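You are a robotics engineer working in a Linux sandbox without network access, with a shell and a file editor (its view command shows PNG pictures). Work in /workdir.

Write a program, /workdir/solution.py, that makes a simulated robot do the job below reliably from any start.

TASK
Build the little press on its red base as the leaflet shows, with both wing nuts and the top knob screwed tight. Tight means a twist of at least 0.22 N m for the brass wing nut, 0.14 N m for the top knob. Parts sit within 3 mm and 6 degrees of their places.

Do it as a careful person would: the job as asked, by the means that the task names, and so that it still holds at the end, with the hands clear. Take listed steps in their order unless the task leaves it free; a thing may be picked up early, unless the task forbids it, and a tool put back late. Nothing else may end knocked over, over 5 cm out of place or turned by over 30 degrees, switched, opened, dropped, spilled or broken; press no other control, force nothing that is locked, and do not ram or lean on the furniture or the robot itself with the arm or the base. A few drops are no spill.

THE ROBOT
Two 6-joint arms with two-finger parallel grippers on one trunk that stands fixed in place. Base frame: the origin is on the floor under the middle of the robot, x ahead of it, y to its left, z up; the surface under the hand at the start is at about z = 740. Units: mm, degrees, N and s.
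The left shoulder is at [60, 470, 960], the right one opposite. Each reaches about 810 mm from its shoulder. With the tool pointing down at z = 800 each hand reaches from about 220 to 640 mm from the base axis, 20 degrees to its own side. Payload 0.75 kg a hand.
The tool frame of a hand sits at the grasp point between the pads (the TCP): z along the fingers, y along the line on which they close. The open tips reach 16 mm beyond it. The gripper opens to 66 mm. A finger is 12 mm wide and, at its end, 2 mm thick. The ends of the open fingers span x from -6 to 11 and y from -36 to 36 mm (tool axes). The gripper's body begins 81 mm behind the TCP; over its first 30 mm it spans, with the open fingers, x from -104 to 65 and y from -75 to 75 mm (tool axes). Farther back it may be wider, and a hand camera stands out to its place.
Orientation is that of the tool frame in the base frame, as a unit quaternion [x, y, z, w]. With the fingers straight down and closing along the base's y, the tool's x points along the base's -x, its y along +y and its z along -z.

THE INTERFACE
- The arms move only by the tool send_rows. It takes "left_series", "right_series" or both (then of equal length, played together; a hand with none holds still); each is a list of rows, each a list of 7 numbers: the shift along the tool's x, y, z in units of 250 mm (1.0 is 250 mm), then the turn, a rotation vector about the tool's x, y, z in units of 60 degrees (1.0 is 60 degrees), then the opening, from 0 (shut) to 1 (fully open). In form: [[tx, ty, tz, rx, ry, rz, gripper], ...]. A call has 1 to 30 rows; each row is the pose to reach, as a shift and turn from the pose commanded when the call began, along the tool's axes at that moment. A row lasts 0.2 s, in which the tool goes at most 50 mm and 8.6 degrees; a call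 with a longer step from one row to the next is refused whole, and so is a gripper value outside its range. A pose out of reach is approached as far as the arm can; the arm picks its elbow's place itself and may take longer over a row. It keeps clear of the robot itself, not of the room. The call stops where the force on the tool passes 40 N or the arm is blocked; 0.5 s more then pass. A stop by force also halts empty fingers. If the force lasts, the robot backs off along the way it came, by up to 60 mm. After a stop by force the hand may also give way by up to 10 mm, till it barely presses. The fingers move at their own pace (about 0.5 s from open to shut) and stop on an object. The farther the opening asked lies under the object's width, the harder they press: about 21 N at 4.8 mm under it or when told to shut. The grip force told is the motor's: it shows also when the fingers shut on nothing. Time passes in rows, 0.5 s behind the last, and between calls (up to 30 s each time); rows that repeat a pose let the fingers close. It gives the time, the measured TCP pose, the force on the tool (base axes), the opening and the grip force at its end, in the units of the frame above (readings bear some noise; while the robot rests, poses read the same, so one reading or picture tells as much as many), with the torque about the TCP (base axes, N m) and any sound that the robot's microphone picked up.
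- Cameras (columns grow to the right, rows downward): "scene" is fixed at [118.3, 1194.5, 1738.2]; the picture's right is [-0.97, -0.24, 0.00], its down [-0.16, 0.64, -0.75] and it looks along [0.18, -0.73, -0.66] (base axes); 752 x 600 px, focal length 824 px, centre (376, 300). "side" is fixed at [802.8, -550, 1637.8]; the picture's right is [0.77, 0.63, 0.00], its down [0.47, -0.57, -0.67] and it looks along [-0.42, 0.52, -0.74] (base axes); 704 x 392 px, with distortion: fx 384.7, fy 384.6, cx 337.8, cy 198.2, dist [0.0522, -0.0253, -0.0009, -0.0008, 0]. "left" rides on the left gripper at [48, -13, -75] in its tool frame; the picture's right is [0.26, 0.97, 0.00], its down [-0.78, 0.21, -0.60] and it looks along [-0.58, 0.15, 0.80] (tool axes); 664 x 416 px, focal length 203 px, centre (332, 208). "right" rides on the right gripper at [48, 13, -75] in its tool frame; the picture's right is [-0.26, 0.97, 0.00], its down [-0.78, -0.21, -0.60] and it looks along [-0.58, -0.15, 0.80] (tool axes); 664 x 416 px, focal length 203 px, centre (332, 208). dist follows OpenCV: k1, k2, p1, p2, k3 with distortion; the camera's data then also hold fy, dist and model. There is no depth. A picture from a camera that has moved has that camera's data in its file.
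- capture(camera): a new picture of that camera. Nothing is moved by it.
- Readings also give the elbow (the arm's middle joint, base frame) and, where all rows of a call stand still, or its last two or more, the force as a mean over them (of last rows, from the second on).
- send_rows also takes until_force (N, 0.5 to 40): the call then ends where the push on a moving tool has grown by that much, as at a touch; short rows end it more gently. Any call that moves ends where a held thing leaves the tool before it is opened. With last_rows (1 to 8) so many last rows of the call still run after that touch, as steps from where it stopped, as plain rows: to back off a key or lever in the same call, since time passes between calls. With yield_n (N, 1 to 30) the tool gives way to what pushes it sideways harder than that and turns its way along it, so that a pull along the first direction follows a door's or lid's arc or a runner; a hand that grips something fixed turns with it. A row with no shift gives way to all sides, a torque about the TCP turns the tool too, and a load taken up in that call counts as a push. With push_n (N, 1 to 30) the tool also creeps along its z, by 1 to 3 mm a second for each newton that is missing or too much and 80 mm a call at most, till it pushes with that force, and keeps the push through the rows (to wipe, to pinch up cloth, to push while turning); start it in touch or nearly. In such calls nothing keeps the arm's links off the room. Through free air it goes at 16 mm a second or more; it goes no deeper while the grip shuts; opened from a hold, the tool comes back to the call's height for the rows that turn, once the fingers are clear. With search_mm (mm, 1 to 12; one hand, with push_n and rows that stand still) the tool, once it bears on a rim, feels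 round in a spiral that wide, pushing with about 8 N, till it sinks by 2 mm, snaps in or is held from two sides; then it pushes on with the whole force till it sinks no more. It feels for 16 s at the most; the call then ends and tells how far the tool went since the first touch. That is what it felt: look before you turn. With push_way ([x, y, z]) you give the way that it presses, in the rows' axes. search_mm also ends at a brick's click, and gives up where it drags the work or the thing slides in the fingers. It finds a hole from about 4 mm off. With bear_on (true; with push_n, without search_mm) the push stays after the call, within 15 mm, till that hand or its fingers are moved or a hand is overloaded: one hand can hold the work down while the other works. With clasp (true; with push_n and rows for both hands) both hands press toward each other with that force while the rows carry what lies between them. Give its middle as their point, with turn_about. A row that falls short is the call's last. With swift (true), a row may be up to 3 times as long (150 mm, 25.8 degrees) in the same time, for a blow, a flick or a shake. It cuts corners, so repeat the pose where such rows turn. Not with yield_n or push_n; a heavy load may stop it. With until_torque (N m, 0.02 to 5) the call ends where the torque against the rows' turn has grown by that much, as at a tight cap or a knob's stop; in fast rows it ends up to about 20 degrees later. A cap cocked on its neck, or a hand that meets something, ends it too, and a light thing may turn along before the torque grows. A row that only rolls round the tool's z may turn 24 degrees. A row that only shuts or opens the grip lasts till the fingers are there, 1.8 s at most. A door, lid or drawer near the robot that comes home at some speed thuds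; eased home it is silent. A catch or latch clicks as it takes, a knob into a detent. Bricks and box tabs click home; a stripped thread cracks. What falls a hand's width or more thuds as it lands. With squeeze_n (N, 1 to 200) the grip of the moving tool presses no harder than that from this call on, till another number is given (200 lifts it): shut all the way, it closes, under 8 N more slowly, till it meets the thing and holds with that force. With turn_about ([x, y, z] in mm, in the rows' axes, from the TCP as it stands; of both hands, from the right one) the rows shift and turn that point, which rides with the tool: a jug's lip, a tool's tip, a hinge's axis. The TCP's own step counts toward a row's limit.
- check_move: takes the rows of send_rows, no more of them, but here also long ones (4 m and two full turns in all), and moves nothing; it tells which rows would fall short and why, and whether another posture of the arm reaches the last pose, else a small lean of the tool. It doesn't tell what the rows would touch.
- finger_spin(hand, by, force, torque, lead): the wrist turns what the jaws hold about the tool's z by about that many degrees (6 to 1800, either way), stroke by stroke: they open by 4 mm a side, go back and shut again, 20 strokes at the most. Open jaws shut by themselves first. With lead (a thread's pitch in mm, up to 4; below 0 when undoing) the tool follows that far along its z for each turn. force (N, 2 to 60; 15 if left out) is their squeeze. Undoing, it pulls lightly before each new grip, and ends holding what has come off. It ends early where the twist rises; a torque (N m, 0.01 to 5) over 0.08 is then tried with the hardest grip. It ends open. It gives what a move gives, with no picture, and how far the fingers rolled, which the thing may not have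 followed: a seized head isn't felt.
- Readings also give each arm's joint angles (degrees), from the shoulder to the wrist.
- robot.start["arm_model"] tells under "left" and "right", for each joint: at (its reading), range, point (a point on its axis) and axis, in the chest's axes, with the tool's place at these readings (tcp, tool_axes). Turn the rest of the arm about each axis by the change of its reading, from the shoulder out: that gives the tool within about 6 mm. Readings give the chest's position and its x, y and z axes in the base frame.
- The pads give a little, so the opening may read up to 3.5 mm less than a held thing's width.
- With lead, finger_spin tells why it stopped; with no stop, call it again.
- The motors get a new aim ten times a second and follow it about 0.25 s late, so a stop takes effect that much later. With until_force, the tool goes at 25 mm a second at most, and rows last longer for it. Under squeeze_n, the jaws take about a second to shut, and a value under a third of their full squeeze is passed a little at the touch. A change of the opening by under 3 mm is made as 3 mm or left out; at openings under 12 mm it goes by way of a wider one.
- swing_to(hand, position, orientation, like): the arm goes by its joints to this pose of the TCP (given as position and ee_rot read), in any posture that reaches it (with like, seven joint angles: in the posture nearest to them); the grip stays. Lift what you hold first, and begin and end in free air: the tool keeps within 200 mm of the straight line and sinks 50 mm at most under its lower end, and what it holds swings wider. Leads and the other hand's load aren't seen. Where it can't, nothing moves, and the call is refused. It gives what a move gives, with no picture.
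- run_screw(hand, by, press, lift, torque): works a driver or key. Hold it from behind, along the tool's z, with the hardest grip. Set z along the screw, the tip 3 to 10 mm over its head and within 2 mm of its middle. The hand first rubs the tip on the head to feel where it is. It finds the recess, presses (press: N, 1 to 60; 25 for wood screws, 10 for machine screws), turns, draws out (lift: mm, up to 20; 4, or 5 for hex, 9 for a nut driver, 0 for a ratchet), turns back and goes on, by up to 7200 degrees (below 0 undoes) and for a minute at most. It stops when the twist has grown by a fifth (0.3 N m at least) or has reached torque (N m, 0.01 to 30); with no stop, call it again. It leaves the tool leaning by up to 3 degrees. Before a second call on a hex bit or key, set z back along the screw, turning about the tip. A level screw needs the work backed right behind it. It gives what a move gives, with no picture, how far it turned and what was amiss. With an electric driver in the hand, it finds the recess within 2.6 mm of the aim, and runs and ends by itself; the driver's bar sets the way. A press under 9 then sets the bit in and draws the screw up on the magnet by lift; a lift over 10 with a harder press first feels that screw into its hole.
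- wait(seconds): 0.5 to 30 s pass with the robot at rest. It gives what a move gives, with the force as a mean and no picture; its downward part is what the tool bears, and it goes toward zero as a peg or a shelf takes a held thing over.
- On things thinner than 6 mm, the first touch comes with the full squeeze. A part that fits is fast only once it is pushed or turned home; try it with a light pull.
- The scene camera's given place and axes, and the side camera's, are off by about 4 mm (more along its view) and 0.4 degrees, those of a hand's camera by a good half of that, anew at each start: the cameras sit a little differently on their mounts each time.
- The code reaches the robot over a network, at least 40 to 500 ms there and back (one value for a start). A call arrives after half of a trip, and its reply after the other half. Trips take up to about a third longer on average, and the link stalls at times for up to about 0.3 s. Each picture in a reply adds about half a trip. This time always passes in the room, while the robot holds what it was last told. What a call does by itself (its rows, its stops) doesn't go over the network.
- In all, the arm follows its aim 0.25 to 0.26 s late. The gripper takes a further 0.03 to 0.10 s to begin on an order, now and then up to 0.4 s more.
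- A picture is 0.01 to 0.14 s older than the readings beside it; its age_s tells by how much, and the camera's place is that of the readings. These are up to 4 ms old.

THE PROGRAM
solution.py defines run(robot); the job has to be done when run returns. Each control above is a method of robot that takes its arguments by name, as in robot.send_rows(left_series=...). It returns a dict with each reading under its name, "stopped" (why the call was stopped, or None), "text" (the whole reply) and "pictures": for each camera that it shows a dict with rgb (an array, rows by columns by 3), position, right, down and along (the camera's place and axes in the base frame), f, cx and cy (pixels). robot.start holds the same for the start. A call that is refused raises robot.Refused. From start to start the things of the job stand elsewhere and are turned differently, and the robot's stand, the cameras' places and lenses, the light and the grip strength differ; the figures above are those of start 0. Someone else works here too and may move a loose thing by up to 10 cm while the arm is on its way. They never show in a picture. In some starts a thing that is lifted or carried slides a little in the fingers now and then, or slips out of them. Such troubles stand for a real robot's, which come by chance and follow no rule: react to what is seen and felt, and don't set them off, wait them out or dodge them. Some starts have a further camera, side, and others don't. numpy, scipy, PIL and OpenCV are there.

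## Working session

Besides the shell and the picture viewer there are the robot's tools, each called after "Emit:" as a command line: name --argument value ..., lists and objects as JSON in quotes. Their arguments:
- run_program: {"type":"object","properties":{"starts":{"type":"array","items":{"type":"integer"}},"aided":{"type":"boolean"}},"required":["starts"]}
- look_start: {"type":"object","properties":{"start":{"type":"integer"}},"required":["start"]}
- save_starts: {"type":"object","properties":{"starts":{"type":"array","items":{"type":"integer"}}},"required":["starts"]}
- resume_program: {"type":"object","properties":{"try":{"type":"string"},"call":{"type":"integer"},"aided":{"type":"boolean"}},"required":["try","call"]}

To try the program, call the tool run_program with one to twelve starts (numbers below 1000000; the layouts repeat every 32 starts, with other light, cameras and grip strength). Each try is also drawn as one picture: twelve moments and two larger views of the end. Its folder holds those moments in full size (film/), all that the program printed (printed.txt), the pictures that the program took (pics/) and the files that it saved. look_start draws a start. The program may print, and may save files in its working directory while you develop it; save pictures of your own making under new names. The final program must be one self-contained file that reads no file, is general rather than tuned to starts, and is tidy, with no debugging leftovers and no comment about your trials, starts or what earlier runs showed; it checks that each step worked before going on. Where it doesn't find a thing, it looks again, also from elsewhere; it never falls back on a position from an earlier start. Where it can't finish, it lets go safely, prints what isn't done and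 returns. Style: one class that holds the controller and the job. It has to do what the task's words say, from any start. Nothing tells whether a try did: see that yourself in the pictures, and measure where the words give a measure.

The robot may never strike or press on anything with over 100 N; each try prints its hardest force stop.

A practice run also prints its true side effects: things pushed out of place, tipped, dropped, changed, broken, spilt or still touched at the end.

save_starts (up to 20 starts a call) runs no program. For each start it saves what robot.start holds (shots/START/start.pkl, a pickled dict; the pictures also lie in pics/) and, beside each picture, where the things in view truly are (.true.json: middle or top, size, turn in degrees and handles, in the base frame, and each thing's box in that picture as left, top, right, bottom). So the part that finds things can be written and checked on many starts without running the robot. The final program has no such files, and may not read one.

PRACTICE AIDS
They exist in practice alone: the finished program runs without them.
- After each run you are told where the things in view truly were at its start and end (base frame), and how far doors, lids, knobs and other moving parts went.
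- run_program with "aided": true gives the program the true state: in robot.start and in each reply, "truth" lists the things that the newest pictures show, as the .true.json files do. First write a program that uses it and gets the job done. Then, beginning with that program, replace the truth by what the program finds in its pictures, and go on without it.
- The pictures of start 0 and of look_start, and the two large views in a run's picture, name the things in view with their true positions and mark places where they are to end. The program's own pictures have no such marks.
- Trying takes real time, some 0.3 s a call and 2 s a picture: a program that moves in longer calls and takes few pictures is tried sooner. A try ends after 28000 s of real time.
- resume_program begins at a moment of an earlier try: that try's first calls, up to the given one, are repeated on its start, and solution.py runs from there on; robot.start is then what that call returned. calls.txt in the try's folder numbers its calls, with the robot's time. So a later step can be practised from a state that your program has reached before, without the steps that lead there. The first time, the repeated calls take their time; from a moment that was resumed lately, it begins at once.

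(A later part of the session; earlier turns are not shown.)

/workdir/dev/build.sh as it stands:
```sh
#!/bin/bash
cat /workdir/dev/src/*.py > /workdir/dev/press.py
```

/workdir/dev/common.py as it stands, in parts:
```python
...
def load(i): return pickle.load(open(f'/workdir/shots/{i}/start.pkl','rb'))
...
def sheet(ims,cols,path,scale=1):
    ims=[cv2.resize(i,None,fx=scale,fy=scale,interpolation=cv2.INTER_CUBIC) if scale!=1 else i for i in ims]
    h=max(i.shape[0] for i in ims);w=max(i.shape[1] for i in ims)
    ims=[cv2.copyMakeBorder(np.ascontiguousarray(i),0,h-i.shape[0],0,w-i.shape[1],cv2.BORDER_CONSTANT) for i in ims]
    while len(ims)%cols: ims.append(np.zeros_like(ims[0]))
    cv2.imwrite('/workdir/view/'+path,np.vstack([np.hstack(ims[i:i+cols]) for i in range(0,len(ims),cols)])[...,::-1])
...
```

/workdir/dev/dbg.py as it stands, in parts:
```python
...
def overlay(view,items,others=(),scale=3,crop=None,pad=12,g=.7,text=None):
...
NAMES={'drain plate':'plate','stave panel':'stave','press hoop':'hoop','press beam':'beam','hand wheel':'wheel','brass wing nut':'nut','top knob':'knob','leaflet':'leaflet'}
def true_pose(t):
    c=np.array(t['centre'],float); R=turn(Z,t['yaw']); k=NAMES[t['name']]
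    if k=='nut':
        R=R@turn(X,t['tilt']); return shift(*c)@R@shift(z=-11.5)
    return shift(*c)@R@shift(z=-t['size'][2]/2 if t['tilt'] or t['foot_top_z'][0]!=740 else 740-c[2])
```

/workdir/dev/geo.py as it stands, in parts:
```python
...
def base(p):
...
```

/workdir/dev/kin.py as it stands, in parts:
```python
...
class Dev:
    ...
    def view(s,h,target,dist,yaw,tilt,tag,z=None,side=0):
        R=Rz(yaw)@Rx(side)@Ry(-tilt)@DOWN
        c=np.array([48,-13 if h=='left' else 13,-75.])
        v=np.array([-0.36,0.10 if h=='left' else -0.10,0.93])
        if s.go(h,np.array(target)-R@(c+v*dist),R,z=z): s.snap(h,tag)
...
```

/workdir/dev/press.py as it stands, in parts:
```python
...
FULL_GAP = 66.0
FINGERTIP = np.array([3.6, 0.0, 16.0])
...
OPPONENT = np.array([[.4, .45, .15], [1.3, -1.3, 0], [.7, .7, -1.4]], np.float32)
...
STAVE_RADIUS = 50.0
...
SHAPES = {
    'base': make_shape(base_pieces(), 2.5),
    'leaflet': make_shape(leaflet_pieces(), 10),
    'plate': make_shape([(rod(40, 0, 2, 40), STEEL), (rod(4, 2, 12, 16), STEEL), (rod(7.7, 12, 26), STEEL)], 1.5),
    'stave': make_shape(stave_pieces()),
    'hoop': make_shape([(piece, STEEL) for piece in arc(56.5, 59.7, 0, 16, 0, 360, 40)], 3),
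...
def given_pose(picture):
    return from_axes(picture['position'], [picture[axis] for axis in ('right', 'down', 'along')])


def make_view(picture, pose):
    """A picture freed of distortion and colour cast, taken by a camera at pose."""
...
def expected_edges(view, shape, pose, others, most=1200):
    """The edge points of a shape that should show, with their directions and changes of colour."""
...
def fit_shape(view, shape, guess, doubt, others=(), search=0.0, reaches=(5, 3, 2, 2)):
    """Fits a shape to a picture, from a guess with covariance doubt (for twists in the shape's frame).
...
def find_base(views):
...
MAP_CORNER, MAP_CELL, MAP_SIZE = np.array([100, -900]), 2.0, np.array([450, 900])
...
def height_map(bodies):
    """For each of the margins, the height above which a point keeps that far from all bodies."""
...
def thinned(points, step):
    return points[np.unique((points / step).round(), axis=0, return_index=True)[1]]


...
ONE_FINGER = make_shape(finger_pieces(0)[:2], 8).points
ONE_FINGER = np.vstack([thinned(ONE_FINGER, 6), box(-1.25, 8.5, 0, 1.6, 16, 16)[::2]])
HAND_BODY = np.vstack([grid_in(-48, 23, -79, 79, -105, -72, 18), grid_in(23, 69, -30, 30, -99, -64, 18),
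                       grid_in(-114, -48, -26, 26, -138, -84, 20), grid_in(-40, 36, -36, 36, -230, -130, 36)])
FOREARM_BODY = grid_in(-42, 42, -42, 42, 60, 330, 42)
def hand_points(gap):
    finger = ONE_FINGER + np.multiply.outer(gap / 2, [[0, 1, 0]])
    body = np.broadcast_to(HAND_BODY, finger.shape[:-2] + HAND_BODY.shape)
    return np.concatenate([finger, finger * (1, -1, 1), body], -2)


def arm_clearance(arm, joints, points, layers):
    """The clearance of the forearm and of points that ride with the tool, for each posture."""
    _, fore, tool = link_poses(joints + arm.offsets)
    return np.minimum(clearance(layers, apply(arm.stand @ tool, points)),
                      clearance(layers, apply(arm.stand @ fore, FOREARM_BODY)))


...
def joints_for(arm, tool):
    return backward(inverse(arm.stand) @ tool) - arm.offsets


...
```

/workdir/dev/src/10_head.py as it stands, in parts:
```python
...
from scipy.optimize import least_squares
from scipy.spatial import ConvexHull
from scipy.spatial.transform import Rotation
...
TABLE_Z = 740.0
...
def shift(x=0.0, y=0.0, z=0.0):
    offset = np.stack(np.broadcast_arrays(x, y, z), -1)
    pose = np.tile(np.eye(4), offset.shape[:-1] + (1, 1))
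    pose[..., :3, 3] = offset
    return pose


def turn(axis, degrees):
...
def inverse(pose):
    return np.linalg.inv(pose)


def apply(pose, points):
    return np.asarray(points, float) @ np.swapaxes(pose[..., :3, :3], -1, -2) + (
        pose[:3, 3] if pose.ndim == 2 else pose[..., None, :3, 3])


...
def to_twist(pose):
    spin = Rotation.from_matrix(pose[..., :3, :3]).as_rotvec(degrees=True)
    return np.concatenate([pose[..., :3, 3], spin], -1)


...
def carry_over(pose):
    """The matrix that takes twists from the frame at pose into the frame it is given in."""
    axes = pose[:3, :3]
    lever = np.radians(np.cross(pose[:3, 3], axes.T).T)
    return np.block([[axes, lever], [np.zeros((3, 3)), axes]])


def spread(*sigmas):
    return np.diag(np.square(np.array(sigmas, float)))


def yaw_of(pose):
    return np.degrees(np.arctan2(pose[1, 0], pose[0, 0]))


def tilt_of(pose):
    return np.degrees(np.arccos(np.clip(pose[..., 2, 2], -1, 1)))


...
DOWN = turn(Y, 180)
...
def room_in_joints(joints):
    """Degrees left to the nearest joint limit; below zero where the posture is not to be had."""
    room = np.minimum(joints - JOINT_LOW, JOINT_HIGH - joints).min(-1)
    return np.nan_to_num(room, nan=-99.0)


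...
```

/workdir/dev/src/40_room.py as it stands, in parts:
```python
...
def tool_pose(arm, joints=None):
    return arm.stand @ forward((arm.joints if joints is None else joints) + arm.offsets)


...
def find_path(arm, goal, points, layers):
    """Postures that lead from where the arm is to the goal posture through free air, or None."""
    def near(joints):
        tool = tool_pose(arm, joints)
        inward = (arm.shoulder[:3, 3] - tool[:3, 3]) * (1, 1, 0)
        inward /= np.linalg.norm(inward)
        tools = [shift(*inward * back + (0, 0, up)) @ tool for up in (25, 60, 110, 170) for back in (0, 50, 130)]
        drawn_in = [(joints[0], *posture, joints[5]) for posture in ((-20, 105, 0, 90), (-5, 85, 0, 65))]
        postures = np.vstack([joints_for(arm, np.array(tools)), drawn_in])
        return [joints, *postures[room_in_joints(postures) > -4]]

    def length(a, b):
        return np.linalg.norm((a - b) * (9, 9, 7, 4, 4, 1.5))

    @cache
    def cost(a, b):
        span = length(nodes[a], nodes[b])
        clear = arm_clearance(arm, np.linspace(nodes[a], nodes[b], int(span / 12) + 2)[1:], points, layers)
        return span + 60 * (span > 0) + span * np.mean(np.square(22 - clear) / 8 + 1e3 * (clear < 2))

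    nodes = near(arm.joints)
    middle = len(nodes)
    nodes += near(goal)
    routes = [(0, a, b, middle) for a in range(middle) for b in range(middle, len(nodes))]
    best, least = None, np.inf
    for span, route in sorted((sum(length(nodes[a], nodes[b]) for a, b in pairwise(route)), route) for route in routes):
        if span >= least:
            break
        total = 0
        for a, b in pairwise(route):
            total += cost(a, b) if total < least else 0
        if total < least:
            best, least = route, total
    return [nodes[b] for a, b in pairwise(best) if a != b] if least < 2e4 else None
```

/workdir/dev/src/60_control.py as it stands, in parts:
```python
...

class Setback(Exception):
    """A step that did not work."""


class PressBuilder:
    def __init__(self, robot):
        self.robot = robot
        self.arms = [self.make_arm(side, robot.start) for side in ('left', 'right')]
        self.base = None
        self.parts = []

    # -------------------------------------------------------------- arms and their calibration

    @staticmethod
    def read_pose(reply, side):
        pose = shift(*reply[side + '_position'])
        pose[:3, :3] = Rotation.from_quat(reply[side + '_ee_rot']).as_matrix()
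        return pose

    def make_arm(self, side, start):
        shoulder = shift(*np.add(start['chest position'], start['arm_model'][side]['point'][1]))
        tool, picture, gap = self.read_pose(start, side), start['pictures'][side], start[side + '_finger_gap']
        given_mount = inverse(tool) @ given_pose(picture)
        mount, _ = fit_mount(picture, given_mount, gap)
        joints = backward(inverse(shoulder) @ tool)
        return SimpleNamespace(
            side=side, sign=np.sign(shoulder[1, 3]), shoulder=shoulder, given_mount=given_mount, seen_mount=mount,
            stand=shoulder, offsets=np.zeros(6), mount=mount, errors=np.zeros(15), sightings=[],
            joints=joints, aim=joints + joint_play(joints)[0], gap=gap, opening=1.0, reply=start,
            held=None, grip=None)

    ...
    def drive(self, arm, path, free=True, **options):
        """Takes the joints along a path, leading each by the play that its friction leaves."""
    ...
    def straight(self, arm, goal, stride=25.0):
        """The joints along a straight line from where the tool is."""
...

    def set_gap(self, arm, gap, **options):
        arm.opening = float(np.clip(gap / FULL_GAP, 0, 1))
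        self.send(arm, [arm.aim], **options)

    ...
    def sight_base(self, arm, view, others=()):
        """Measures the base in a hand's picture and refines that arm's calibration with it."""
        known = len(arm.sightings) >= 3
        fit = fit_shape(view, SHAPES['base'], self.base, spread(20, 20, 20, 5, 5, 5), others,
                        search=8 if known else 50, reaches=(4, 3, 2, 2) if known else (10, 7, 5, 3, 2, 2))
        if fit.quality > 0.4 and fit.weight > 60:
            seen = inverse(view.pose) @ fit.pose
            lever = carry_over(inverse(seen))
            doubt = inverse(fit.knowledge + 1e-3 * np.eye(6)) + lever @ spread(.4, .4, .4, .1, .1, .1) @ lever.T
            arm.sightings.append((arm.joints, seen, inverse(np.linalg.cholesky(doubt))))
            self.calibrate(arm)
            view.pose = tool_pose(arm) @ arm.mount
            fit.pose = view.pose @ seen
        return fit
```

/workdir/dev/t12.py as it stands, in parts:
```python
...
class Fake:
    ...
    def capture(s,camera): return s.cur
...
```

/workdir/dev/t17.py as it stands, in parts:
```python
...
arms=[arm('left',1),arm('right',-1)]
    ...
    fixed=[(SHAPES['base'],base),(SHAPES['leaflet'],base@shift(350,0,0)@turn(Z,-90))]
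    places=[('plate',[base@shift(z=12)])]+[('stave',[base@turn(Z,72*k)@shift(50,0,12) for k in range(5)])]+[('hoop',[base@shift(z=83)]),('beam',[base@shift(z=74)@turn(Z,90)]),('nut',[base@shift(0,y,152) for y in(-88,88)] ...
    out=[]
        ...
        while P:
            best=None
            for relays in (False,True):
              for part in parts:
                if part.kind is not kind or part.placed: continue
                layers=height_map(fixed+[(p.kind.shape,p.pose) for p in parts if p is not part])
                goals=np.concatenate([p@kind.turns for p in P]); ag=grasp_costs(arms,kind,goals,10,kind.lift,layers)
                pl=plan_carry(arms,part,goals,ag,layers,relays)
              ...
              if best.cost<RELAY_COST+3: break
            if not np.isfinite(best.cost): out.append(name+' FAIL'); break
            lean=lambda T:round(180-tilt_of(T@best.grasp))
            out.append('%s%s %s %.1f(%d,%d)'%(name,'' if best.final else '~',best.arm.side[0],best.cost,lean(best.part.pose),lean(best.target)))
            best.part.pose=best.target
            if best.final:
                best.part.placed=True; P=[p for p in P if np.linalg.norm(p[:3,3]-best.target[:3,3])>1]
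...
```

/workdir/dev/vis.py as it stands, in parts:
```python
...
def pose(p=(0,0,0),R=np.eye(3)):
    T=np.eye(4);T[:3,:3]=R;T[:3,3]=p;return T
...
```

```bash
cd /workdir/dev; cat > src/50_plan.py <<'E'
# ------------------------------------------------------------------ grasps and plans

PAD = np.array([3.6, 0.0, 11.0])
RELAY_COST = 5.0
NUT_LYING = shift(z=8.8) @ turn(X, 90) @ shift(z=-11.5)
NUT_ON_EDGE = shift(y=-8.5) @ turn(X, 18) @ shift(y=8.5)


def around(angles, x=0.0, z=0.0):
    """Places at radius x and height z whose y lies along the radius."""
    return turn(Z, np.array(angles, float)) @ shift(x, 0, z) @ turn(Z, -90)


def grasp_family(places, width, most_lean, cost=0.0, final=True):
    """Tool poses that close along the y of the places. Only final ones are true enough to fit a part with."""
    leans = np.unique(np.linspace(-most_lean, most_lean, 2 * round(most_lean / 10.5) + 1))
    return [(place @ turn(Z, half) @ turn(Y, lean) @ DOWN @ shift(*-PAD), width, cost, final)
            for place in places for half in (0, 180) for lean in leans]


def make_kind(name, period, lift, spare, grasps, stands=((np.eye(4), np.eye(4)),)):
    """period: the turn after which the part fits again; lift: how high over its place it is brought in;
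    spare: how much wider than the part the fingers open; stands: how it is set down and then comes to rest."""
    shape = SHAPES[name]
    points = thinned(shape.points, 9)
    grasps = [grasp for grasp in grasps if cKDTree(points).query(apply(grasp[0], HAND_BODY))[0].min() > 12]
    poses, widths, costs, final = (np.array(column) for column in zip(*grasps))
    return SimpleNamespace(name=name, shape=shape, points=points, radius=np.hypot(*points[:, :2].T).max(),
                           turns=turn(Z, np.arange(0, 360, period)), lift=lift, spare=spare, stands=np.array(stands),
                           grasps=poses, widths=widths, costs=costs, final=final)


HALF_ROUND = range(0, 180, 30)
KINDS = {kind.name: kind for kind in (
    make_kind('plate', 15, 35, 24, grasp_family(around(HALF_ROUND, z=18), 15.4, 52)),
    make_kind('stave', 360, 30, 20, grasp_family(shift(-STAVE_RADIUS) @ around([0], 50.3, 70), 8, 70)
              + grasp_family(shift(-STAVE_RADIUS) @ around([-22, 22], 50.3, 70), 8, 70, 0.7)),
    make_kind('hoop', 20, 40, 20, grasp_family(around(range(0, 360, 20), 58.1, 13), 3.2, 42)),
    make_kind('beam', 180, 45, 24, grasp_family(around([90], z=59), 32, 63)
              + grasp_family(around(HALF_ROUND, z=82), 13, 63, 2, False)),
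    make_kind('nut', 15, 25, 16, grasp_family(around([0], z=14.5), 41.5, 135),
              ((np.eye(4), np.eye(4)), (NUT_LYING, NUT_LYING), (NUT_ON_EDGE, np.eye(4)))),
    make_kind('wheel', 90, 35, 18, grasp_family(around([a + b for a in (22, 45, 68) for b in range(0, 360, 90)], 41, 7), 8, 50)),
    make_kind('knob', 15, 25, 20, grasp_family(around(HALF_ROUND, z=18), 26, 52)))}


def station_costs(arm, tools, gaps, lift, layers, leeway):
    """How awkward each tool pose is, with the way up from it; infinite where it is not to be had."""
    joints = joints_for(arm, tools)
    room = np.minimum(room_in_joints(joints), room_in_joints(joints_for(arm, shift(z=lift) @ tools)))
    lean = 180 - tilt_of(tools)
    costs = np.where((room >= -5) & (lean < 75), np.square(np.maximum(10 - room, 0) / 7) + np.square(lean / 30), np.inf)
    open_ones = np.flatnonzero(np.isfinite(costs))
    gaps, joints = np.broadcast_to(gaps, costs.shape).ravel(), joints.reshape(-1, 6)
    for first in range(0, len(open_ones), 300):
        some = open_ones[first:first + 300]
        clear = arm_clearance(arm, joints[some], hand_points(gaps[some]), layers)
        costs.ravel()[some] += np.where(clear < 0, np.inf, 12 * np.square(np.maximum(1 - clear / leeway, 0)))
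    return costs


def grasp_costs(arms, kind, poses, spare, lift, layers, leeway=8):
    """The cost of each grasp on a part at each of the poses: poses by arms by grasps."""
    tools = poses[:, None] @ kind.grasps
    return np.stack([station_costs(arm, tools, kind.widths + spare, lift, layers, leeway) for arm in arms], 1)


def free_spots(kind, layers, count=12):
    """Poses on the table, spread out, at which a part may be set down."""
    taken = (layers[..., 0] > TABLE_Z).astype(np.uint8)
    free = cv2.distanceTransform(1 - taken, cv2.DIST_L2, 3) * MAP_CELL - kind.radius
    spots = np.mgrid[290:580:10, -420:421:10].reshape(2, -1).T
    spots = spots[spots[:, 0] > 265 + min(kind.radius, 60)]
    free = free[tuple(((spots - MAP_CORNER) / MAP_CELL).astype(int).T)]
    merit = np.where(free > 14, np.minimum(free, 45) - np.abs(spots[:, 1]) / 12 - spots[:, 0] / 20, -np.inf)
    chosen = []
    while len(chosen) < count and np.isfinite(merit.max()):
        chosen.append(spots[merit.argmax()])
        merit[np.linalg.norm(spots - chosen[-1], axis=1) < 85] = -np.inf
    yaws = np.arange(0, 360, 30) if len(kind.grasps) < 100 else np.arange(0, 360, 72)
    return np.array([shift(*spot, TABLE_Z) @ turn(Z, yaw) for spot in chosen for yaw in yaws]).reshape(-1, 4, 4)


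def plan_carry(arms, part, goals, at_goals, layers, relays):
    """The first leg of the best way to bring a part to one of the goals, whose grasp costs are given."""
    kind = part.kind
    at_start = grasp_costs(arms, kind, part.pose[None], kind.spare, 35, layers)[0] + kind.costs + part.shunned
    direct = np.where(kind.final & (tilt_of(part.pose) < 10), at_goals, np.inf)
    targets, rests, onward = goals, goals, direct
    if relays and RELAY_COST + at_start.min() < (at_start + direct).min():
        spots = free_spots(kind, layers)
        puts, stands = (np.concatenate([spots @ stand for stand in kind.stands[:, k]]) for k in (0, 1))
        at_puts = grasp_costs(arms, kind, puts, kind.spare, 35, layers)
        at_stands = at_puts[np.abs(stands[:, None] - puts).sum((2, 3)).argmin(1)] + kind.costs
        finish = np.where(kind.final & (tilt_of(stands) < 10)[:, None, None], at_goals.min(0), np.inf)
        via = np.full(at_puts.shape, np.inf)
        for _ in range(3):
            rest = (at_stands + np.minimum(finish, via.min(0, initial=np.inf))).min((1, 2), keepdims=True)
            via = at_puts + rest + RELAY_COST
        targets, rests, onward = (np.concatenate(both) for both in ((goals, puts), (goals, stands), (direct, via)))
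    total = at_start + onward
    target, arm, grasp = np.unravel_index(total.argmin(), total.shape)
    return SimpleNamespace(part=part, cost=total.min(), arm=arms[arm], choice=(arm, grasp), grasp=kind.grasps[grasp],
                           width=kind.widths[grasp], target=targets[target], rest=rests[target],
                           final=target < len(goals))


E
sed -i 's/from scipy.spatial import ConvexHull/from scipy.spatial import ConvexHull, cKDTree/' src/10_head.py; ./build.sh
python3 - <<'E'
s=open('/workdir/dev/t17.py').read()
s=s.replace("base@shift(z=83)","base@shift(z=86)").replace("goals,10,kind.lift,layers)","goals,8,kind.lift,layers,3.5)").replace("best.part.pose=best.target\n","best.part.pose=best.rest\n")
s=s.replace("""            best=None
""","""            best=None
            layers=height_map(fixed+[(p.kind.shape,p.pose) for p in parts if p.placed])
            Q=max(P,key=lambda p:grasp_costs(arms,kind,p@kind.turns,8,kind.lift,layers,3.5).min())
""").replace("goals=np.concatenate([p@kind.turns for p in P])","goals=Q@kind.turns")
s=s.replace("out.append(name+' FAIL'); break","out.append(name+' FAIL goal %.1f start %s'%(ag.min(),[(p.pose[:2,3].round(),grasp_costs(arms,kind,p.pose[None],kind.spare,35,height_map(fixed+[(o.kind.shape,o.pose) for o in parts if o is not p])).min().round(1)) for p in parts if p.kind is kind and not p.placed])); break")
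open('/workdir/dev/t17.py','w').write(s)
E
python3 -c "
from dbg import *
print({k:len(v.grasps) for k,v in KINDS.items()}, len(HAND_BODY), len(ONE_FINGER), len(FOREARM_BODY))"
export OMP_NUM_THREADS=1 OPENBLAS_NUM_THREADS=1; python3 t17.py 0 1 2 3 4 5 6 7 8 9 > a.txt & python3 t17.py 10 11 12 13 14 15 16 17 18 19 > b.txt; wait; cat a.txt b.txt
```

```text
{'plate': 132, 'stave': 90, 'hoop': 324, 'beam': 154, 'nut': 54, 'wheel': 264, 'knob': 132} 292 102 66
0 [407.  59.] 11s plate l 0.0(0,0); stave l 1.2(0,0); stave l 0.2(10,10); stave l 0.0(0,0); stave l 0.0(0,0); stave l 0.0(0,0); hoop r 12.0(0,0); beam r 1.0(21,21); nut~ r 17.4(24,24); nut~ r 8.0(28,44); nut r 0.0(0,0); nut FAIL goal 0.0 start [(array([558.,  -2.]), np.float64(inf))]; wheel r 1.6(20,20); knob r 1.2(21,21)
1 [410. -46.] 7s plate l 3.0(31,31); stave l 2.1(10,10); stave r 2.7(10,10); stave l 2.0(30,30); stave l 0.0(0,0); stave l 0.9(20,20); hoop r 6.1(42,42); beam r 0.0(0,0); nut~ r 7.9(38,34); nut r 0.0(0,0); nut~ r 7.9(38,34); nut l 0.0(0,0); wheel r 0.8(0,0); knob r 0.0(0,0)
2 [461.  -4.] 11s plate l 1.0(21,21); stave l 2.7(30,30); stave l 3.7(30,30); stave~ l 7.1(0,0); stave r 2.1(30,30); stave~ l 7.8(20,20); stave l 0.0(0,0); stave~ r 11.8(20,20); stave r 0.0(0,0); hoop r 6.1(42,42); beam r 1.8(21,21); nut~ r 7.9(38,34); nut r 0.0(0,0); nut~ l 8.0(28,44); nut l 0.0(0,0); wheel r 1.0(10,10); knob r 1.0(21,21)
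3 [458. -52.] 12s plate l 4.1(42,42); stave l 2.7(30,30); stave~ l 5.4(0,0); stave r 0.4(10,10); stave~ l 5.4(0,0); stave r 0.4(10,10); stave~ l 10.7(30,30); stave r 0.0(0,0); stave l 10.5(50,50); hoop r 6.1(42,42); beam r 0.3(10,10); nut~ r 9.7(17,55); nut l 0.2(10,10); nut FAIL goal 0.0 start [(array([560., -22.]), np.float64(inf))]; wheel r 0.8(0,0); knob r 0.2(10,10)
4 [461.  47.] 9s plate l 1.0(21,21); stave l 1.5(10,10); stave l 2.7(30,30); stave l 0.9(20,20); stave l 0.0(0,0); stave l 0.0(0,0); hoop r 12.6(10,10); beam r 2.2(31,31); nut~ r 8.3(28,44); nut r 0.2(10,10); nut~ l 28.2(45,45); nut~ r 8.0(28,44); nut l 0.0(0,0); wheel r 2.4(20,20); knob l 1.7(21,21)
5 [461. -49.] 6s plate l 2.0(21,21); stave l 2.7(30,30); stave r 2.7(30,30); stave l 7.5(40,40); stave l 1.4(20,20); stave l 1.2(20,20); hoop r 12.0(0,0); beam r 1.1(21,21); nut~ l 8.1(38,34); nut l 0.2(10,10); nut FAIL goal 0.0 start [(array([567.,  47.]), np.float64(inf))]; wheel r 0.8(0,0); knob r 0.2(10,10)
6 [449.  44.] 9s plate l 0.2(0,0); stave l 2.7(30,30); stave l 0.3(10,10); stave l 0.3(10,10); stave l 0.0(0,0); stave l 1.7(10,10); hoop r 6.1(42,42); beam r 2.2(31,31); nut~ l 13.3(3,3); nut~ r 8.3(28,44); nut r 0.2(10,10); nut~ r 13.1(3,3); nut~ r 8.0(28,44); nut l 0.0(0,0); wheel r 4.7(40,40); knob r 2.2(31,31)
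7 [461.  -1.] 11s plate l 2.9(31,31); stave l 2.2(30,30); stave l 2.7(30,30); stave l 3.4(30,30); stave l 0.2(10,10); stave l 5.1(20,20); hoop r 12.0(0,0); beam r 1.0(21,21); nut~ l 7.9(38,34); nut r 0.0(0,0); nut~ r 13.5(14,14); nut~ l 8.0(28,44); nut l 0.0(0,0); wheel FAIL goal 0.4 start [(array([632., -37.]), np.float64(inf))]; knob r 1.6(21,21)
8 [401. -43.] 12s plate l 0.7(10,10); stave l 1.9(10,10); stave r 3.3(30,30); stave l 1.2(20,20); stave l 2.7(30,30); stave r 2.4(20,20); hoop r 12.0(0,0); beam r 0.0(0,0); nut~ r 8.0(28,44); nut r 0.0(0,0); nut~ r 9.2(28,44); nut r 1.0(21,21); wheel r 0.8(0,0); knob r 7.7(21,21)
9 [410. -46.] 13s plate l 1.2(21,21); stave l 2.1(10,10); stave~ l 5.2(0,0); stave r 0.2(10,10); stave l 3.2(30,30); stave l 3.1(20,20); stave~ l 9.0(40,40); stave r 0.0(0,0); hoop r 6.1(42,42); beam r 0.0(0,0); nut~ r 8.2(28,44); nut r 0.0(0,0); nut~ r 11.9(17,55); nut l 0.0(0,0); wheel r 0.8(0,0); knob r 0.0(0,0)
10 [413. -67.] 13s plate l 3.3(21,21); stave r 1.3(10,10); stave r 0.2(10,10); stave l 3.1(30,30); stave l 1.6(20,20); stave~ r 7.8(30,30); stave r 0.0(0,0); hoop r 12.0(0,0); beam r 0.0(0,0); nut~ r 8.5(28,44); nut l 0.2(10,10); nut~ r 13.7(17,17); nut~ l 8.0(28,44); nut r 0.0(0,0); wheel r 0.8(0,0); knob r 0.0(0,0)
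11 [ 407. -145.] 28s plate r 0.2(10,10); stave r 0.2(10,10); stave~ l 5.0(0,0); stave r 0.0(0,0); stave~ l 5.2(0,0); stave r 0.2(10,10); stave~ l 6.6(20,20); stave r 0.0(0,0); stave~ l 13.6(40,40); stave r 0.0(0,0); hoop r 12.0(0,0); beam r 0.0(0,0); nut~ r 14.2(14,14); nut~ r 8.0(28,44); nut r 0.0(0,0); nut~ r 17.5(35,35); nut~ l 8.4(28,44); nut r 0.0(0,0); wheel r 0.8(0,0); knob r 0.0(0,0)
12 [452. 104.] 8s plate l 0.0(0,0); stave l 0.9(0,0); stave l 0.2(10,10); stave l 0.0(0,0); stave l 0.2(10,10); stave~ l 7.4(20,20); stave l 0.0(0,0); hoop r 6.1(42,42); beam r 4.8(42,42); nut~ r 9.6(28,44); nut l 0.2(10,10); nut FAIL goal 0.0 start [(array([611.,  47.]), np.float64(inf))]; wheel r 4.3(40,40); knob l 0.1(0,0)
13 [404.  -1.] 12s plate l 0.2(10,10); stave l 0.3(10,10); stave l 2.7(30,30); stave l 0.3(10,10); stave l 0.2(10,10); stave l 0.9(20,20); hoop r 12.0(0,0); beam r 0.2(10,10); nut~ l 20.4(35,35); nut~ l 9.3(28,44); nut r 1.3(10,10); nut~ l 25.8(7,7); nut~ l 8.0(28,44); nut l 0.0(0,0); wheel r 0.8(0,0); knob r 1.3(21,21)
14 [518.   2.] 8s plate l 3.7(21,21); stave l 2.8(30,30); stave l 2.7(30,30); stave l 7.3(40,40); stave l 2.1(10,10); stave FAIL goal 0.5 start [(array([636., 129.]), np.float64(inf))]; hoop r 1.4(21,21); beam~ r 20.0(31,31); beam r 2.8(31,31); nut~ r 8.1(38,34); nut r 0.2(10,10); nut~ l 8.1(38,34); nut l 0.2(10,10); wheel r 2.7(30,30); knob r 2.2(31,31)
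15 [ 419. -151.] 16s plate r 0.0(0,0); stave r 0.2(10,10); stave r 0.0(0,0); stave r 2.8(30,30); stave~ l 5.0(0,0); stave r 0.0(0,0); stave~ l 10.4(40,40); stave r 0.0(0,0); hoop r 12.0(0,0); beam r 0.0(0,0); nut~ r 14.1(14,14); nut~ r 8.0(28,44); nut r 0.0(0,0); nut FAIL goal 0.0 start [(array([548., -75.]), np.float64(inf))]; wheel r 0.8(0,0); knob r 0.0(0,0)
16 [506.  50.] 12s plate l 1.1(21,21); stave l 2.6(30,30); stave l 2.7(30,30); stave l 2.7(30,30); stave~ l 5.4(10,10); stave l 0.2(10,10); stave l 3.7(30,30); hoop r 6.1(42,42); beam~ r 14.9(52,52); beam l 1.0(21,21); nut~ r 8.8(38,34); nut r 1.0(21,21); nut FAIL goal 0.0 start [(array([631., -29.]), np.float64(inf))]; wheel r 2.9(30,30); knob r 3.8(42,42)
17 [410.  62.] 10s plate l 1.8(21,21); stave l 1.2(0,0); stave l 0.2(10,10); stave l 0.0(0,0); stave l 0.0(0,0); stave l 0.7(0,0); hoop r 6.1(42,42); beam r 1.9(21,21); nut~ r 13.1(3,3); nut~ r 8.0(28,44); nut r 0.0(0,0); nut FAIL goal 0.0 start [(array([489., -58.]), np.float64(inf))]; wheel r 1.6(20,20); knob r 1.9(21,21)
18 [455.  -1.] 12s plate l 0.6(10,10); stave l 2.0(30,30); stave l 2.7(30,30); stave l 3.1(30,30); stave l 2.1(30,30); stave~ l 13.4(40,40); stave r 0.0(0,0); hoop r 12.0(0,0); beam r 1.0(21,21); nut~ r 7.9(38,34); nut r 0.0(0,0); nut~ l 11.2(28,44); nut l 0.0(0,0); wheel r 1.2(10,10); knob r 2.2(31,31)
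19 [416.  47.] 9s plate l 0.0(0,0); stave l 2.7(30,30); stave l 0.2(10,10); stave l 0.1(0,0); stave l 0.0(0,0); stave l 0.0(0,0); hoop r 12.0(0,0); beam l 1.7(21,21); nut~ r 10.9(38,34); nut r 0.0(0,0); nut FAIL goal 0.0 start [(array([465., 126.]), np.float64(inf))]; wheel r 1.6(20,20); knob r 1.0(21,21)
```

```bash
cd /workdir/dev; python3 - <<'E'
p='/workdir/dev/src/50_plan.py'; s=open(p).read()
s=s.replace("""shift(-STAVE_RADIUS) @ around([-22, 22], 50.3, 70), 8, 70, 0.7)),""","""shift(-STAVE_RADIUS) @ around([-22, 22], 50.3, 70), 8, 70, 0.7)
              + grasp_family([shift(-3.5, 0, 70)], 57, 63, 4, False)),""")
s=s.replace("""grasp_family(around([0], z=14.5), 41.5, 135),""","""grasp_family(around([0], z=14.5), 41.5, 135)
              + grasp_family([shift(side * 15.5, 0, 14.5) @ turn(X, -90) @ turn(Z, side * 30) for side in (-1, 1)],
                             14, 52, 3, False),""")
s=s.replace("kind.spare, 35, layers)","kind.spare, 15, layers)")
s=s.replace("station_costs(arm, tools, kind.widths + spare, lift, layers, leeway)","station_costs(arm, tools, gaps, lift, layers, leeway)").replace("    tools = poses[:, None] @ kind.grasps\n","    tools, gaps = poses[:, None] @ kind.grasps, np.minimum(kind.widths + spare, FULL_GAP)\n")
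open(p,'w').write(s)
p='/workdir/dev/src/40_room.py'; s=open(p).read()
s=s.replace('''    def cost(a, b):
        span = length(nodes[a], nodes[b])
        clear = arm_clearance(arm, np.linspace(nodes[a], nodes[b], int(span / 12) + 2)[1:], points, layers)
        return span + 60 * (span > 0) + span * np.mean(np.square(22 - clear) / 8 + 1e3 * (clear < 2))
''','''    def cost(a, b):
        span = length(nodes[a], nodes[b])
        postures = np.linspace(nodes[a], nodes[b], int(span / 12) + 2)[1:]
        clear = arm_clearance(arm, postures, points, layers)
        tools = tool_pose(arm, postures)
        aside = np.min([np.linalg.norm(tools[:, :2, 3] - end[:2, 3], axis=1) for end in ends], 0)
        low = np.maximum(TABLE_Z + 100 - apply(tools, points)[..., 2].min(1), 0) * (aside > 60)
        return span + 60 * (span > 0) + span * np.mean(np.square(22 - clear) / 8 + low / 15 + 1e3 * (clear < 0))
''').replace("    nodes = near(arm.joints)\n","    ends = tool_pose(arm), tool_pose(arm, goal)\n    nodes = near(arm.joints)\n").replace("postures[room_in_joints(postures) > -4]","postures[room_in_joints(postures) > -7]").replace("least < 2e4","least < 4e4")
open(p,'w').write(s)
E
cat > src/65_hands.py <<'E'
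    # -------------------------------------------------------------- getting about

    def bodies(self, *without):
        """The shapes and poses of all that stands on the table."""
        parts = [(part.kind.shape, part.pose) for part in self.parts
                 if not any(part is other for other in (*without, *(arm.held for arm in self.arms)))]
        return [(SHAPES['base'], self.base), (SHAPES['leaflet'], self.leaflet), *parts]

    def travel(self, arm, tool, *without):
        """Takes the tool to a pose through free air, with the other arm out of the way."""
        for other in self.arms:
            if other is not arm:
                self.park(other)
        self.go_round(arm, joints_for(arm, tool), height_map(self.bodies(*without)))
        arm.parked = False

    def park(self, arm):
        if not arm.parked:
            self.go_round(arm, PARKED * (arm.sign, 1, 1, 1, 1, arm.sign), height_map(self.bodies()))
            arm.parked = True

    def go_round(self, arm, joints, layers):
        points = hand_points(arm.gap)
        if arm.held:
            points = np.vstack([points, apply(arm.grip, arm.held.kind.points)])
        path = find_path(arm, joints, points, layers) if room_in_joints(joints) > -8 else None
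        if path is None:
            raise Setback('no free way')
        if self.drive(arm, path, hold=1):
            raise Setback('stopped on the way: ' + arm.reply['stopped'])

    def settle(self, arm, goal, within=0.5, tries=4):
        """Brings the tool straight to a pose and corrects till its fingertips are that near."""
        for _ in range(tries):
            if self.drive(arm, self.straight(arm, goal)):
                raise Setback('stopped on the way: ' + arm.reply['stopped'])
            miss = to_twist(inverse(goal @ shift(*FINGERTIP)) @ tool_pose(arm) @ shift(*FINGERTIP))
            if np.linalg.norm(miss) < within:
                break
        return miss

    def lower(self, arm, start, depth, step=2.0, press=1.8):
        """Lowers the tool from start step by step. Returns how far it sank till it bore on something."""
        sunk = 0.0
        for asked in np.arange(step, depth + press + step, step):
            stopped = self.drive(arm, self.straight(arm, shift(z=-asked) @ start), free=False)
            sunk = apply(start, FINGERTIP)[2] - apply(tool_pose(arm), FINGERTIP)[2]
            if stopped or asked - sunk > press:
                break
        return sunk

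    # -------------------------------------------------------------- looking

    def view_poses(self, arm, point, ranges=(170, 230), height=0.0):
        """Free tool poses that have a point in view, and what each costs."""
        tools = np.array([shift(*point) @ turn(Z, yaw) @ turn(Y, lean) @ DOWN @ shift(-15, 0, -away)
                          for yaw in range(0, 360, 30) for lean in (-40, -25, -10, 10, 25, 40) for away in ranges])
        costs = station_costs(arm, tools, FULL_GAP, 0, height_map(self.bodies()), 22)
        usable = (costs < 4) & (tools[:, 2, 3] > TABLE_Z + height)
        return tools[usable], costs[usable]

    def calibrate_on_base(self, arm, count=5):
        tools, costs = self.view_poses(arm, apply(self.base, (0, 0, 40)), (190, 240), 215)
        joints = joints_for(arm, tools)
        apart = np.full(len(tools), 90.0)
        for _ in range(count + 3):
            best = (apart - 12 * costs).argmax()
            apart = np.minimum(apart, np.linalg.norm((joints - joints[best]) * (1, 1, 1, 1, 1, .5), axis=1))
            self.travel(arm, tools[best])
            self.sight_base(arm, self.look(arm), self.bodies()[2:])
            if len(arm.sightings) >= count:
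                return
        if len(arm.sightings) < 3:
            raise Setback('the base cannot be made out')

    def measure(self, view, part, doubt, search=0.0):
        """Fits a part to a picture, doubt being given along the base's axes. Keeps the result if it is sound."""
        level = np.kron(np.eye(2), part.pose[:3, :3].T)
        fit = fit_shape(view, part.kind.shape, part.pose, level @ doubt @ level.T, self.bodies(part)[:1] + self.bodies(part)[2:],
                        search, (7, 5, 3, 2, 2) if search else (5, 3, 2, 2))
        fit.sound = fit.quality > 0.3 and fit.weight > 12
        if fit.sound:
            part.pose = fit.pose
        return fit

    def measure_held(self, arm, view):
        part, tool = arm.held, view.pose @ inverse(arm.mount)
        part.pose = tool @ arm.grip
        lever = np.kron(np.eye(2), part.pose[:3, :3]) @ carry_over(inverse(arm.grip) @ shift(*PAD))
        fit = self.measure(view, part, lever @ spread(2, .7, 2, 2, 5, 3) @ lever.T, 5)
        arm.grip = inverse(tool) @ part.pose
        return fit

    # -------------------------------------------------------------- taking and setting down

    def pick_up(self, plan):
        arm, part = plan.arm, plan.part
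        away = 95 if part.kind.name == 'beam' else 60
        self.set_opening(arm, FULL_GAP)
        self.travel(arm, part.pose @ plan.grasp @ shift(z=-away))
        if not self.measure(self.look(arm), part, spread(6, 6, 3, .7, .7, 10), 20).sound:
            raise Setback('not where it was')
        self.set_opening(arm, plan.width + part.kind.spare)
        self.settle(arm, part.pose @ plan.grasp @ shift(z=-22), 2, 2)
        self.measure(self.look(arm), part, spread(2, 2, 2, .7, .7, 4))
        self.settle(arm, part.pose @ plan.grasp, 1, 3)
        self.set_gap(arm, 0, hold=2)
        if not plan.width - 5 < arm.gap < plan.width + 3:
            raise Setback('missed the grip')
        arm.held, arm.grip = part, inverse(tool_pose(arm)) @ part.pose
        self.settle(arm, shift(z=15) @ tool_pose(arm), 3, 1)
        self.measure_held(arm, self.look(arm))

    def let_go(self, arm, gap, away=45):
        part = arm.held
        part.pose = tool_pose(arm) @ arm.grip
        self.set_gap(arm, gap, hold=1)
        arm.held = None
        self.settle(arm, tool_pose(arm) @ shift(z=-away), 5, 1)

    def set_down(self, plan):
        arm, part = plan.arm, plan.part
        self.travel(arm, shift(z=25) @ plan.target @ inverse(arm.grip))
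        self.measure_held(arm, self.look(arm))
        above = shift(z=5) @ plan.target @ inverse(arm.grip)
        self.settle(arm, above, 1.5, 2)
        self.lower(arm, above, 12)
        self.let_go(arm, plan.width + part.kind.spare, 95 if part.kind.name == 'beam' else 45)
        part.pose = plan.rest
        self.measure(self.look(arm), part, spread(4, 4, 3, .7, .7, 8), 12)

E
python3 - <<'E'
p='/workdir/dev/src/60_control.py'; s=open(p).read()
s=s.replace("held=None, grip=None)","held=None, grip=None, parked=False)").replace("        self.base = None\n","        self.base = self.leaflet = None\n")
s=s.replace('''    def set_gap(self, arm, gap, **options):
        arm.opening = float(np.clip(gap / FULL_GAP, 0, 1))
''','''    @staticmethod
    def set_opening(arm, gap):
        """Has the fingers go to this gap with the next move."""
        arm.opening = float(np.clip(gap / FULL_GAP, 0, 1))

    def set_gap(self, arm, gap, **options):
        self.set_opening(arm, gap)
''').replace("fit.quality > 0.4 and fit.weight > 60","fit.quality > 0.4 and fit.weight > 200")
s=s.replace("class Setback","PARKED = np.array([28.0, -28, 113, 0, 95, 0])\n\n\nclass Setback")
open(p,'w').write(s)
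E
./build.sh
cat > devrun.py <<'E'
import os
os.environ['OMP_NUM_THREADS']='1'; os.environ['OPENBLAS_NUM_THREADS']='1'
from dbg import *
import copy, traceback
cv2.setNumThreads(1)
class Proxy:
    def __init__(s,robot): s.r=robot; s.n=0; s.start=robot.start; s.Refused=robot.Refused; s.truth=robot.start.get('truth'); s.last=robot.start; s.t=0; s.calls=[]
    def __getattr__(s,name):
        f=getattr(s.r,name)
        def call(**kw):
            r=f(**kw); s.n+=1
            if r.get('truth'): s.truth=r['truth']
            if 'time_s' in r: s.t=r['time_s']
            if name!='capture': s.last=r
            s.calls.append((s.n,name,kw,{k:v for k,v in r.items() if k not in('pictures',)}))
            if r.get('stopped'): print('   STOPPED',s.n,r['stopped'])
            if 'sound' in r.get('text','') or 'heard' in r.get('text',''): print('   SOUND',s.n,[l for l in r['text'].split('\n') if 'sound' in l or 'heard' in l])
            return r
        return call
def short(T): return '[%.1f %.1f %.1f yaw %.1f tilt %.1f]'%(*T[:3,3],yaw_of(T),tilt_of(T))
class Dev(PressBuilder):
    def __init__(s,robot,resume=None):
        p=Proxy(robot); s.verbose=1
        if resume:
            st=pickle.load(open(f'/workdir/runs/{resume}.pkl','rb')); p.n=st.pop('n'); s.__dict__.update(st); s.robot=p
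            for part in s.parts: part.kind=KINDS[part.kind]
        else: super().__init__(p)
        os.makedirs('views',exist_ok=True); s.lastview=None
    def say(s,*a): print('%d %.0fs'%(s.robot.n,s.robot.t),*a,flush=True)
    def checkpoint(s,name):
        kinds=[p.kind for p in s.parts]
        for p in s.parts: p.kind=p.kind.name
        st={k:v for k,v in s.__dict__.items() if k not in('robot','lastview','verbose')}; st['n']=s.robot.n
        pickle.dump(st,open(f'ck_{name}.pkl','wb'))
        for p,k in zip(s.parts,kinds): p.kind=k
        s.say('CHECKPOINT',name)
    def keep(s,view,arm,fits):
        d=dict(rgb=cv2.imencode('.png',view.rgb)[1],hidden=cv2.imencode('.png',view.hidden)[1],focal=view.focal,centre=view.centre,size=view.size,pose=view.pose,white=view.white,fits=fits,
               bodies=[('base',s.base)]+[(p.kind.name,p.pose) for p in s.parts],truth=s.robot.truth)
        if arm: d.update(side=arm.side,gap=arm.gap,mount=arm.mount,joints=arm.joints,tool=tool_pose(arm),held=arm.held and arm.held.kind.name,grip=arm.grip)
        pickle.dump(d,open('views/%04d.pkl'%view.n,'wb'))
    def look(s,arm):
        v=super().look(arm); v.n=s.robot.n; v.arm=arm; v.fits=[]; s.keep(v,arm,[]); return v
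    def fixed_look(s,cam):
        p=s.robot.capture(camera=cam)['pictures'][cam]; v=make_view(p,given_pose(p)); v.n=s.robot.n; v.fits=[]; v.arm=None; s.keep(v,None,[]); return v
    def nearest_truth(s,name,pose):
        c=[t for t in s.robot.truth or [] if NAMES.get(t['name'])==name]
        if not c: return None
        return min(c,key=lambda t:np.linalg.norm(true_pose(t)[:3,3]-pose[:3,3]))
    def tell(s,name,pose):
        t=s.nearest_truth(name,pose)
        if not t: return ''
        return 'true %s y%d t%d z%s'%(np.array(t['centre']).astype(int),t['yaw'],t['tilt'],np.array(t['foot_top_z']).astype(int))
    def measure(s,view,part,doubt,search=0.,**kw):
        before=part.pose; f=super().measure(view,part,doubt,search,**kw)
        view.fits.append((part.kind.name,before,f.pose,f.quality)); s.keep(view,view.arm,view.fits)
        if s.verbose: s.say('  fit',part.kind.name,'q%.2f w%d'%(f.quality,f.weight),short(f.pose),'moved',to_twist(inverse(before)@f.pose).round(1),s.tell(part.kind.name,f.pose))
        return f
    def sight_base(s,arm,view,others=()):
        before=view.pose; n=len(arm.sightings); f=super().sight_base(arm,view,others)
        view.fits.append(('base',s.base,f.pose,f.quality)); s.keep(view,view.arm,view.fits)
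        s.say('  base',arm.side,'q%.2f w%d'%(f.quality,f.weight),'pred',to_twist(inverse(s.base)@before@inverse(view.pose)@f.pose).round(1),'post',to_twist(inverse(s.base)@f.pose).round(1),len(arm.sightings)>n)
        return f
    def settle(s,arm,goal,within=.5,tries=4):
        n=s.robot.n; m=super().settle(arm,goal,within,tries)
        if s.verbose>1: s.say('  settle',s.robot.n-n,m)
        return m
    def set_gap(s,arm,gap,**kw):
        super().set_gap(arm,gap,**kw)
        if s.verbose: s.say('  gap',round(gap,1),'->',arm.gap,'force',arm.reply[arm.side+'_grasp_force'])
    def start_with_truth(s):
        st=s.robot.start; views=[make_view(p,given_pose(p)) for p in st['pictures'].values()]
        s.base,_=find_base(views); s.leaflet=s.base@shift(350,0,0)@turn(Z,-90); T={}
        for t in st['truth']: T[tuple(t['centre'])]=t
        for a in s.arms: s.park(a)
        views=[s.fixed_look(c) for c in('scene','side') if c in st['pictures']]
        for t in s.robot.truth: T[tuple(t['centre'])]=t
        s.base,_=find_base(views)
        f=max((fit_shape(v,SHAPES['base'],s.base,spread(10,10,.1,.1,.1,.1),search=15) for v in views),key=lambda f:f.quality)
        s.base=shift(*f.pose[:2,3],TABLE_Z); s.say('base',s.base[:2,3],f.quality)
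        s.parts=[SimpleNamespace(kind=KINDS[NAMES[t['name']]],pose=true_pose(t),shunned=0,placed=False) for t in T.values() if NAMES.get(t['name']) in KINDS]
        s.say(len(s.parts),'parts')
    def finish(s):
        pickle.dump(s.robot.calls,open('calls.pkl','wb'))
def guarded(d,f):
    try: f(d)
    except Exception: traceback.print_exc(file=__import__('sys').stdout)
    d.finish()
E
cat >> dbg.py <<'E'
def load_view(run,n):
    d=pickle.load(open(f'/workdir/runs/{run}/views/%04d.pkl'%n,'rb')); v=SimpleNamespace(**d); v.rgb=cv2.imdecode(d['rgb'],1); v.hidden=cv2.imdecode(d['hidden'],0); v.n=n
    v.tones=(v.rgb/v.white).astype(np.float32)@OPPONENT.T; return v
def view_numbers(run): return sorted(int(f[-8:-4]) for f in glob.glob(f'/workdir/runs/{run}/views/*.pkl'))
E
cat > show.py <<'E'
from dbg import *
import sys
# show.py run n1 n2 ... [raw] [full] [cols=3] [size=600]
run=sys.argv[1]; opt=dict(a.split('=') if '=' in a else (a,1) for a in sys.argv[2:] if not a[0].isdigit()); N=view_numbers(run); ns=[]
for a in sys.argv[2:]:
    if a[0].isdigit(): lo,hi=(a.split('-')*2)[:2]; ns+=[n for n in N if int(lo)<=n<=int(hi)]
ims=[]
for n in ns:
    v=load_view(run,n); items=[(SHAPES[f[0]],f[2]) for f in v.fits if f[0] in SHAPES]
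    if 'guess' in opt: items=[(SHAPES[f[0]],f[1]) for f in v.fits if f[0] in SHAPES]
    others=[(SHAPES[k],T) for k,T in v.bodies if not any(k==f[0] and np.linalg.norm(T[:3,3]-f[2][:3,3])<15 for f in v.fits)]
    if 'all' in opt: items+=others; others=[]
    crop=(0,0,*v.size) if 'full' in opt else (tuple(map(int,opt['crop'].split(','))) if 'crop' in opt else None)
    if 'raw' in opt and crop is None and items:
        u=np.vstack([expected_edges(v,sh,inverse(v.pose)@T,[]).pixels for sh,T in items]); crop=np.r_[np.maximum(u.min(0)-12,0),np.minimum(u.max(0)+12,v.size)].astype(int) if len(u) else None
    ims.append(overlay(v,[] if 'raw' in opt else items,others,int(opt.get('size',600)),crop,text='%d '%n+' '.join('%s %.2f'%(f[0],f[3]) for f in v.fits)))
sheet(ims,int(opt.get('cols',3)),opt.get('out','a')+'.png')
E
cat > ../solution.py <<'E'
import sys; sys.path.insert(0,'/workdir/dev')
from devrun import *
def job(d):
    d.start_with_truth()
    for a in d.arms[::-1]: d.calibrate_on_base(a); d.say(a.errors)
    d.checkpoint('cal')
    a=d.arms[0]; rng=np.random.default_rng(0)
    T=shift(400,200,900)@DOWN; d.travel(a,T)
    for k in range(10):
        G=shift(*rng.normal(0,1.5,3))@T; out=[]
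        for i in range(3): out.append(d.settle(a,G,0,1))
        print(*[o[:3].round(1) for o in out],out[-1][3:].round(2))
    d.verbose=2
    part=[p for p in d.parts if p.kind.name=='plate'][0]; kind=part.kind
    layers=height_map(d.bodies(part)); goals=d.base@shift(z=12)@kind.turns
    plan=plan_carry(d.arms,part,goals,grasp_costs(d.arms,kind,goals,8,kind.lift,layers,3.5),layers,False)
    d.pick_up(plan); d.checkpoint('plate')
    d.travel(a,shift(z=35)@plan.target@inverse(a.grip))
    for h in (12,12):
        v=d.look(a); d.measure_held(a,v); d.sight_base(a,v,d.bodies()[2:]+[(kind.shape,part.pose)])
        d.settle(a,shift(z=h)@plan.target@inverse(a.grip))
    v=d.look(a); d.measure_held(a,v)
    above=shift(z=12)@plan.target@inverse(a.grip)
    for k in range(1,10):
        d.drive(a,d.straight(a,shift(z=-2*k)@above),free=False); print(2*k,(tool_pose(a)[:3,3]-above[:3,3]).round(1),a.reply['left_contact_force'])
    v=d.look(a); d.measure_held(a,v)
    d.let_go(a,30); d.measure(d.look(a),part,spread(2,2,2,2,2,.1)); d.checkpoint('plate_in')
def run(robot): guarded(Dev(robot),job)
E
```

```text
(no output)
```

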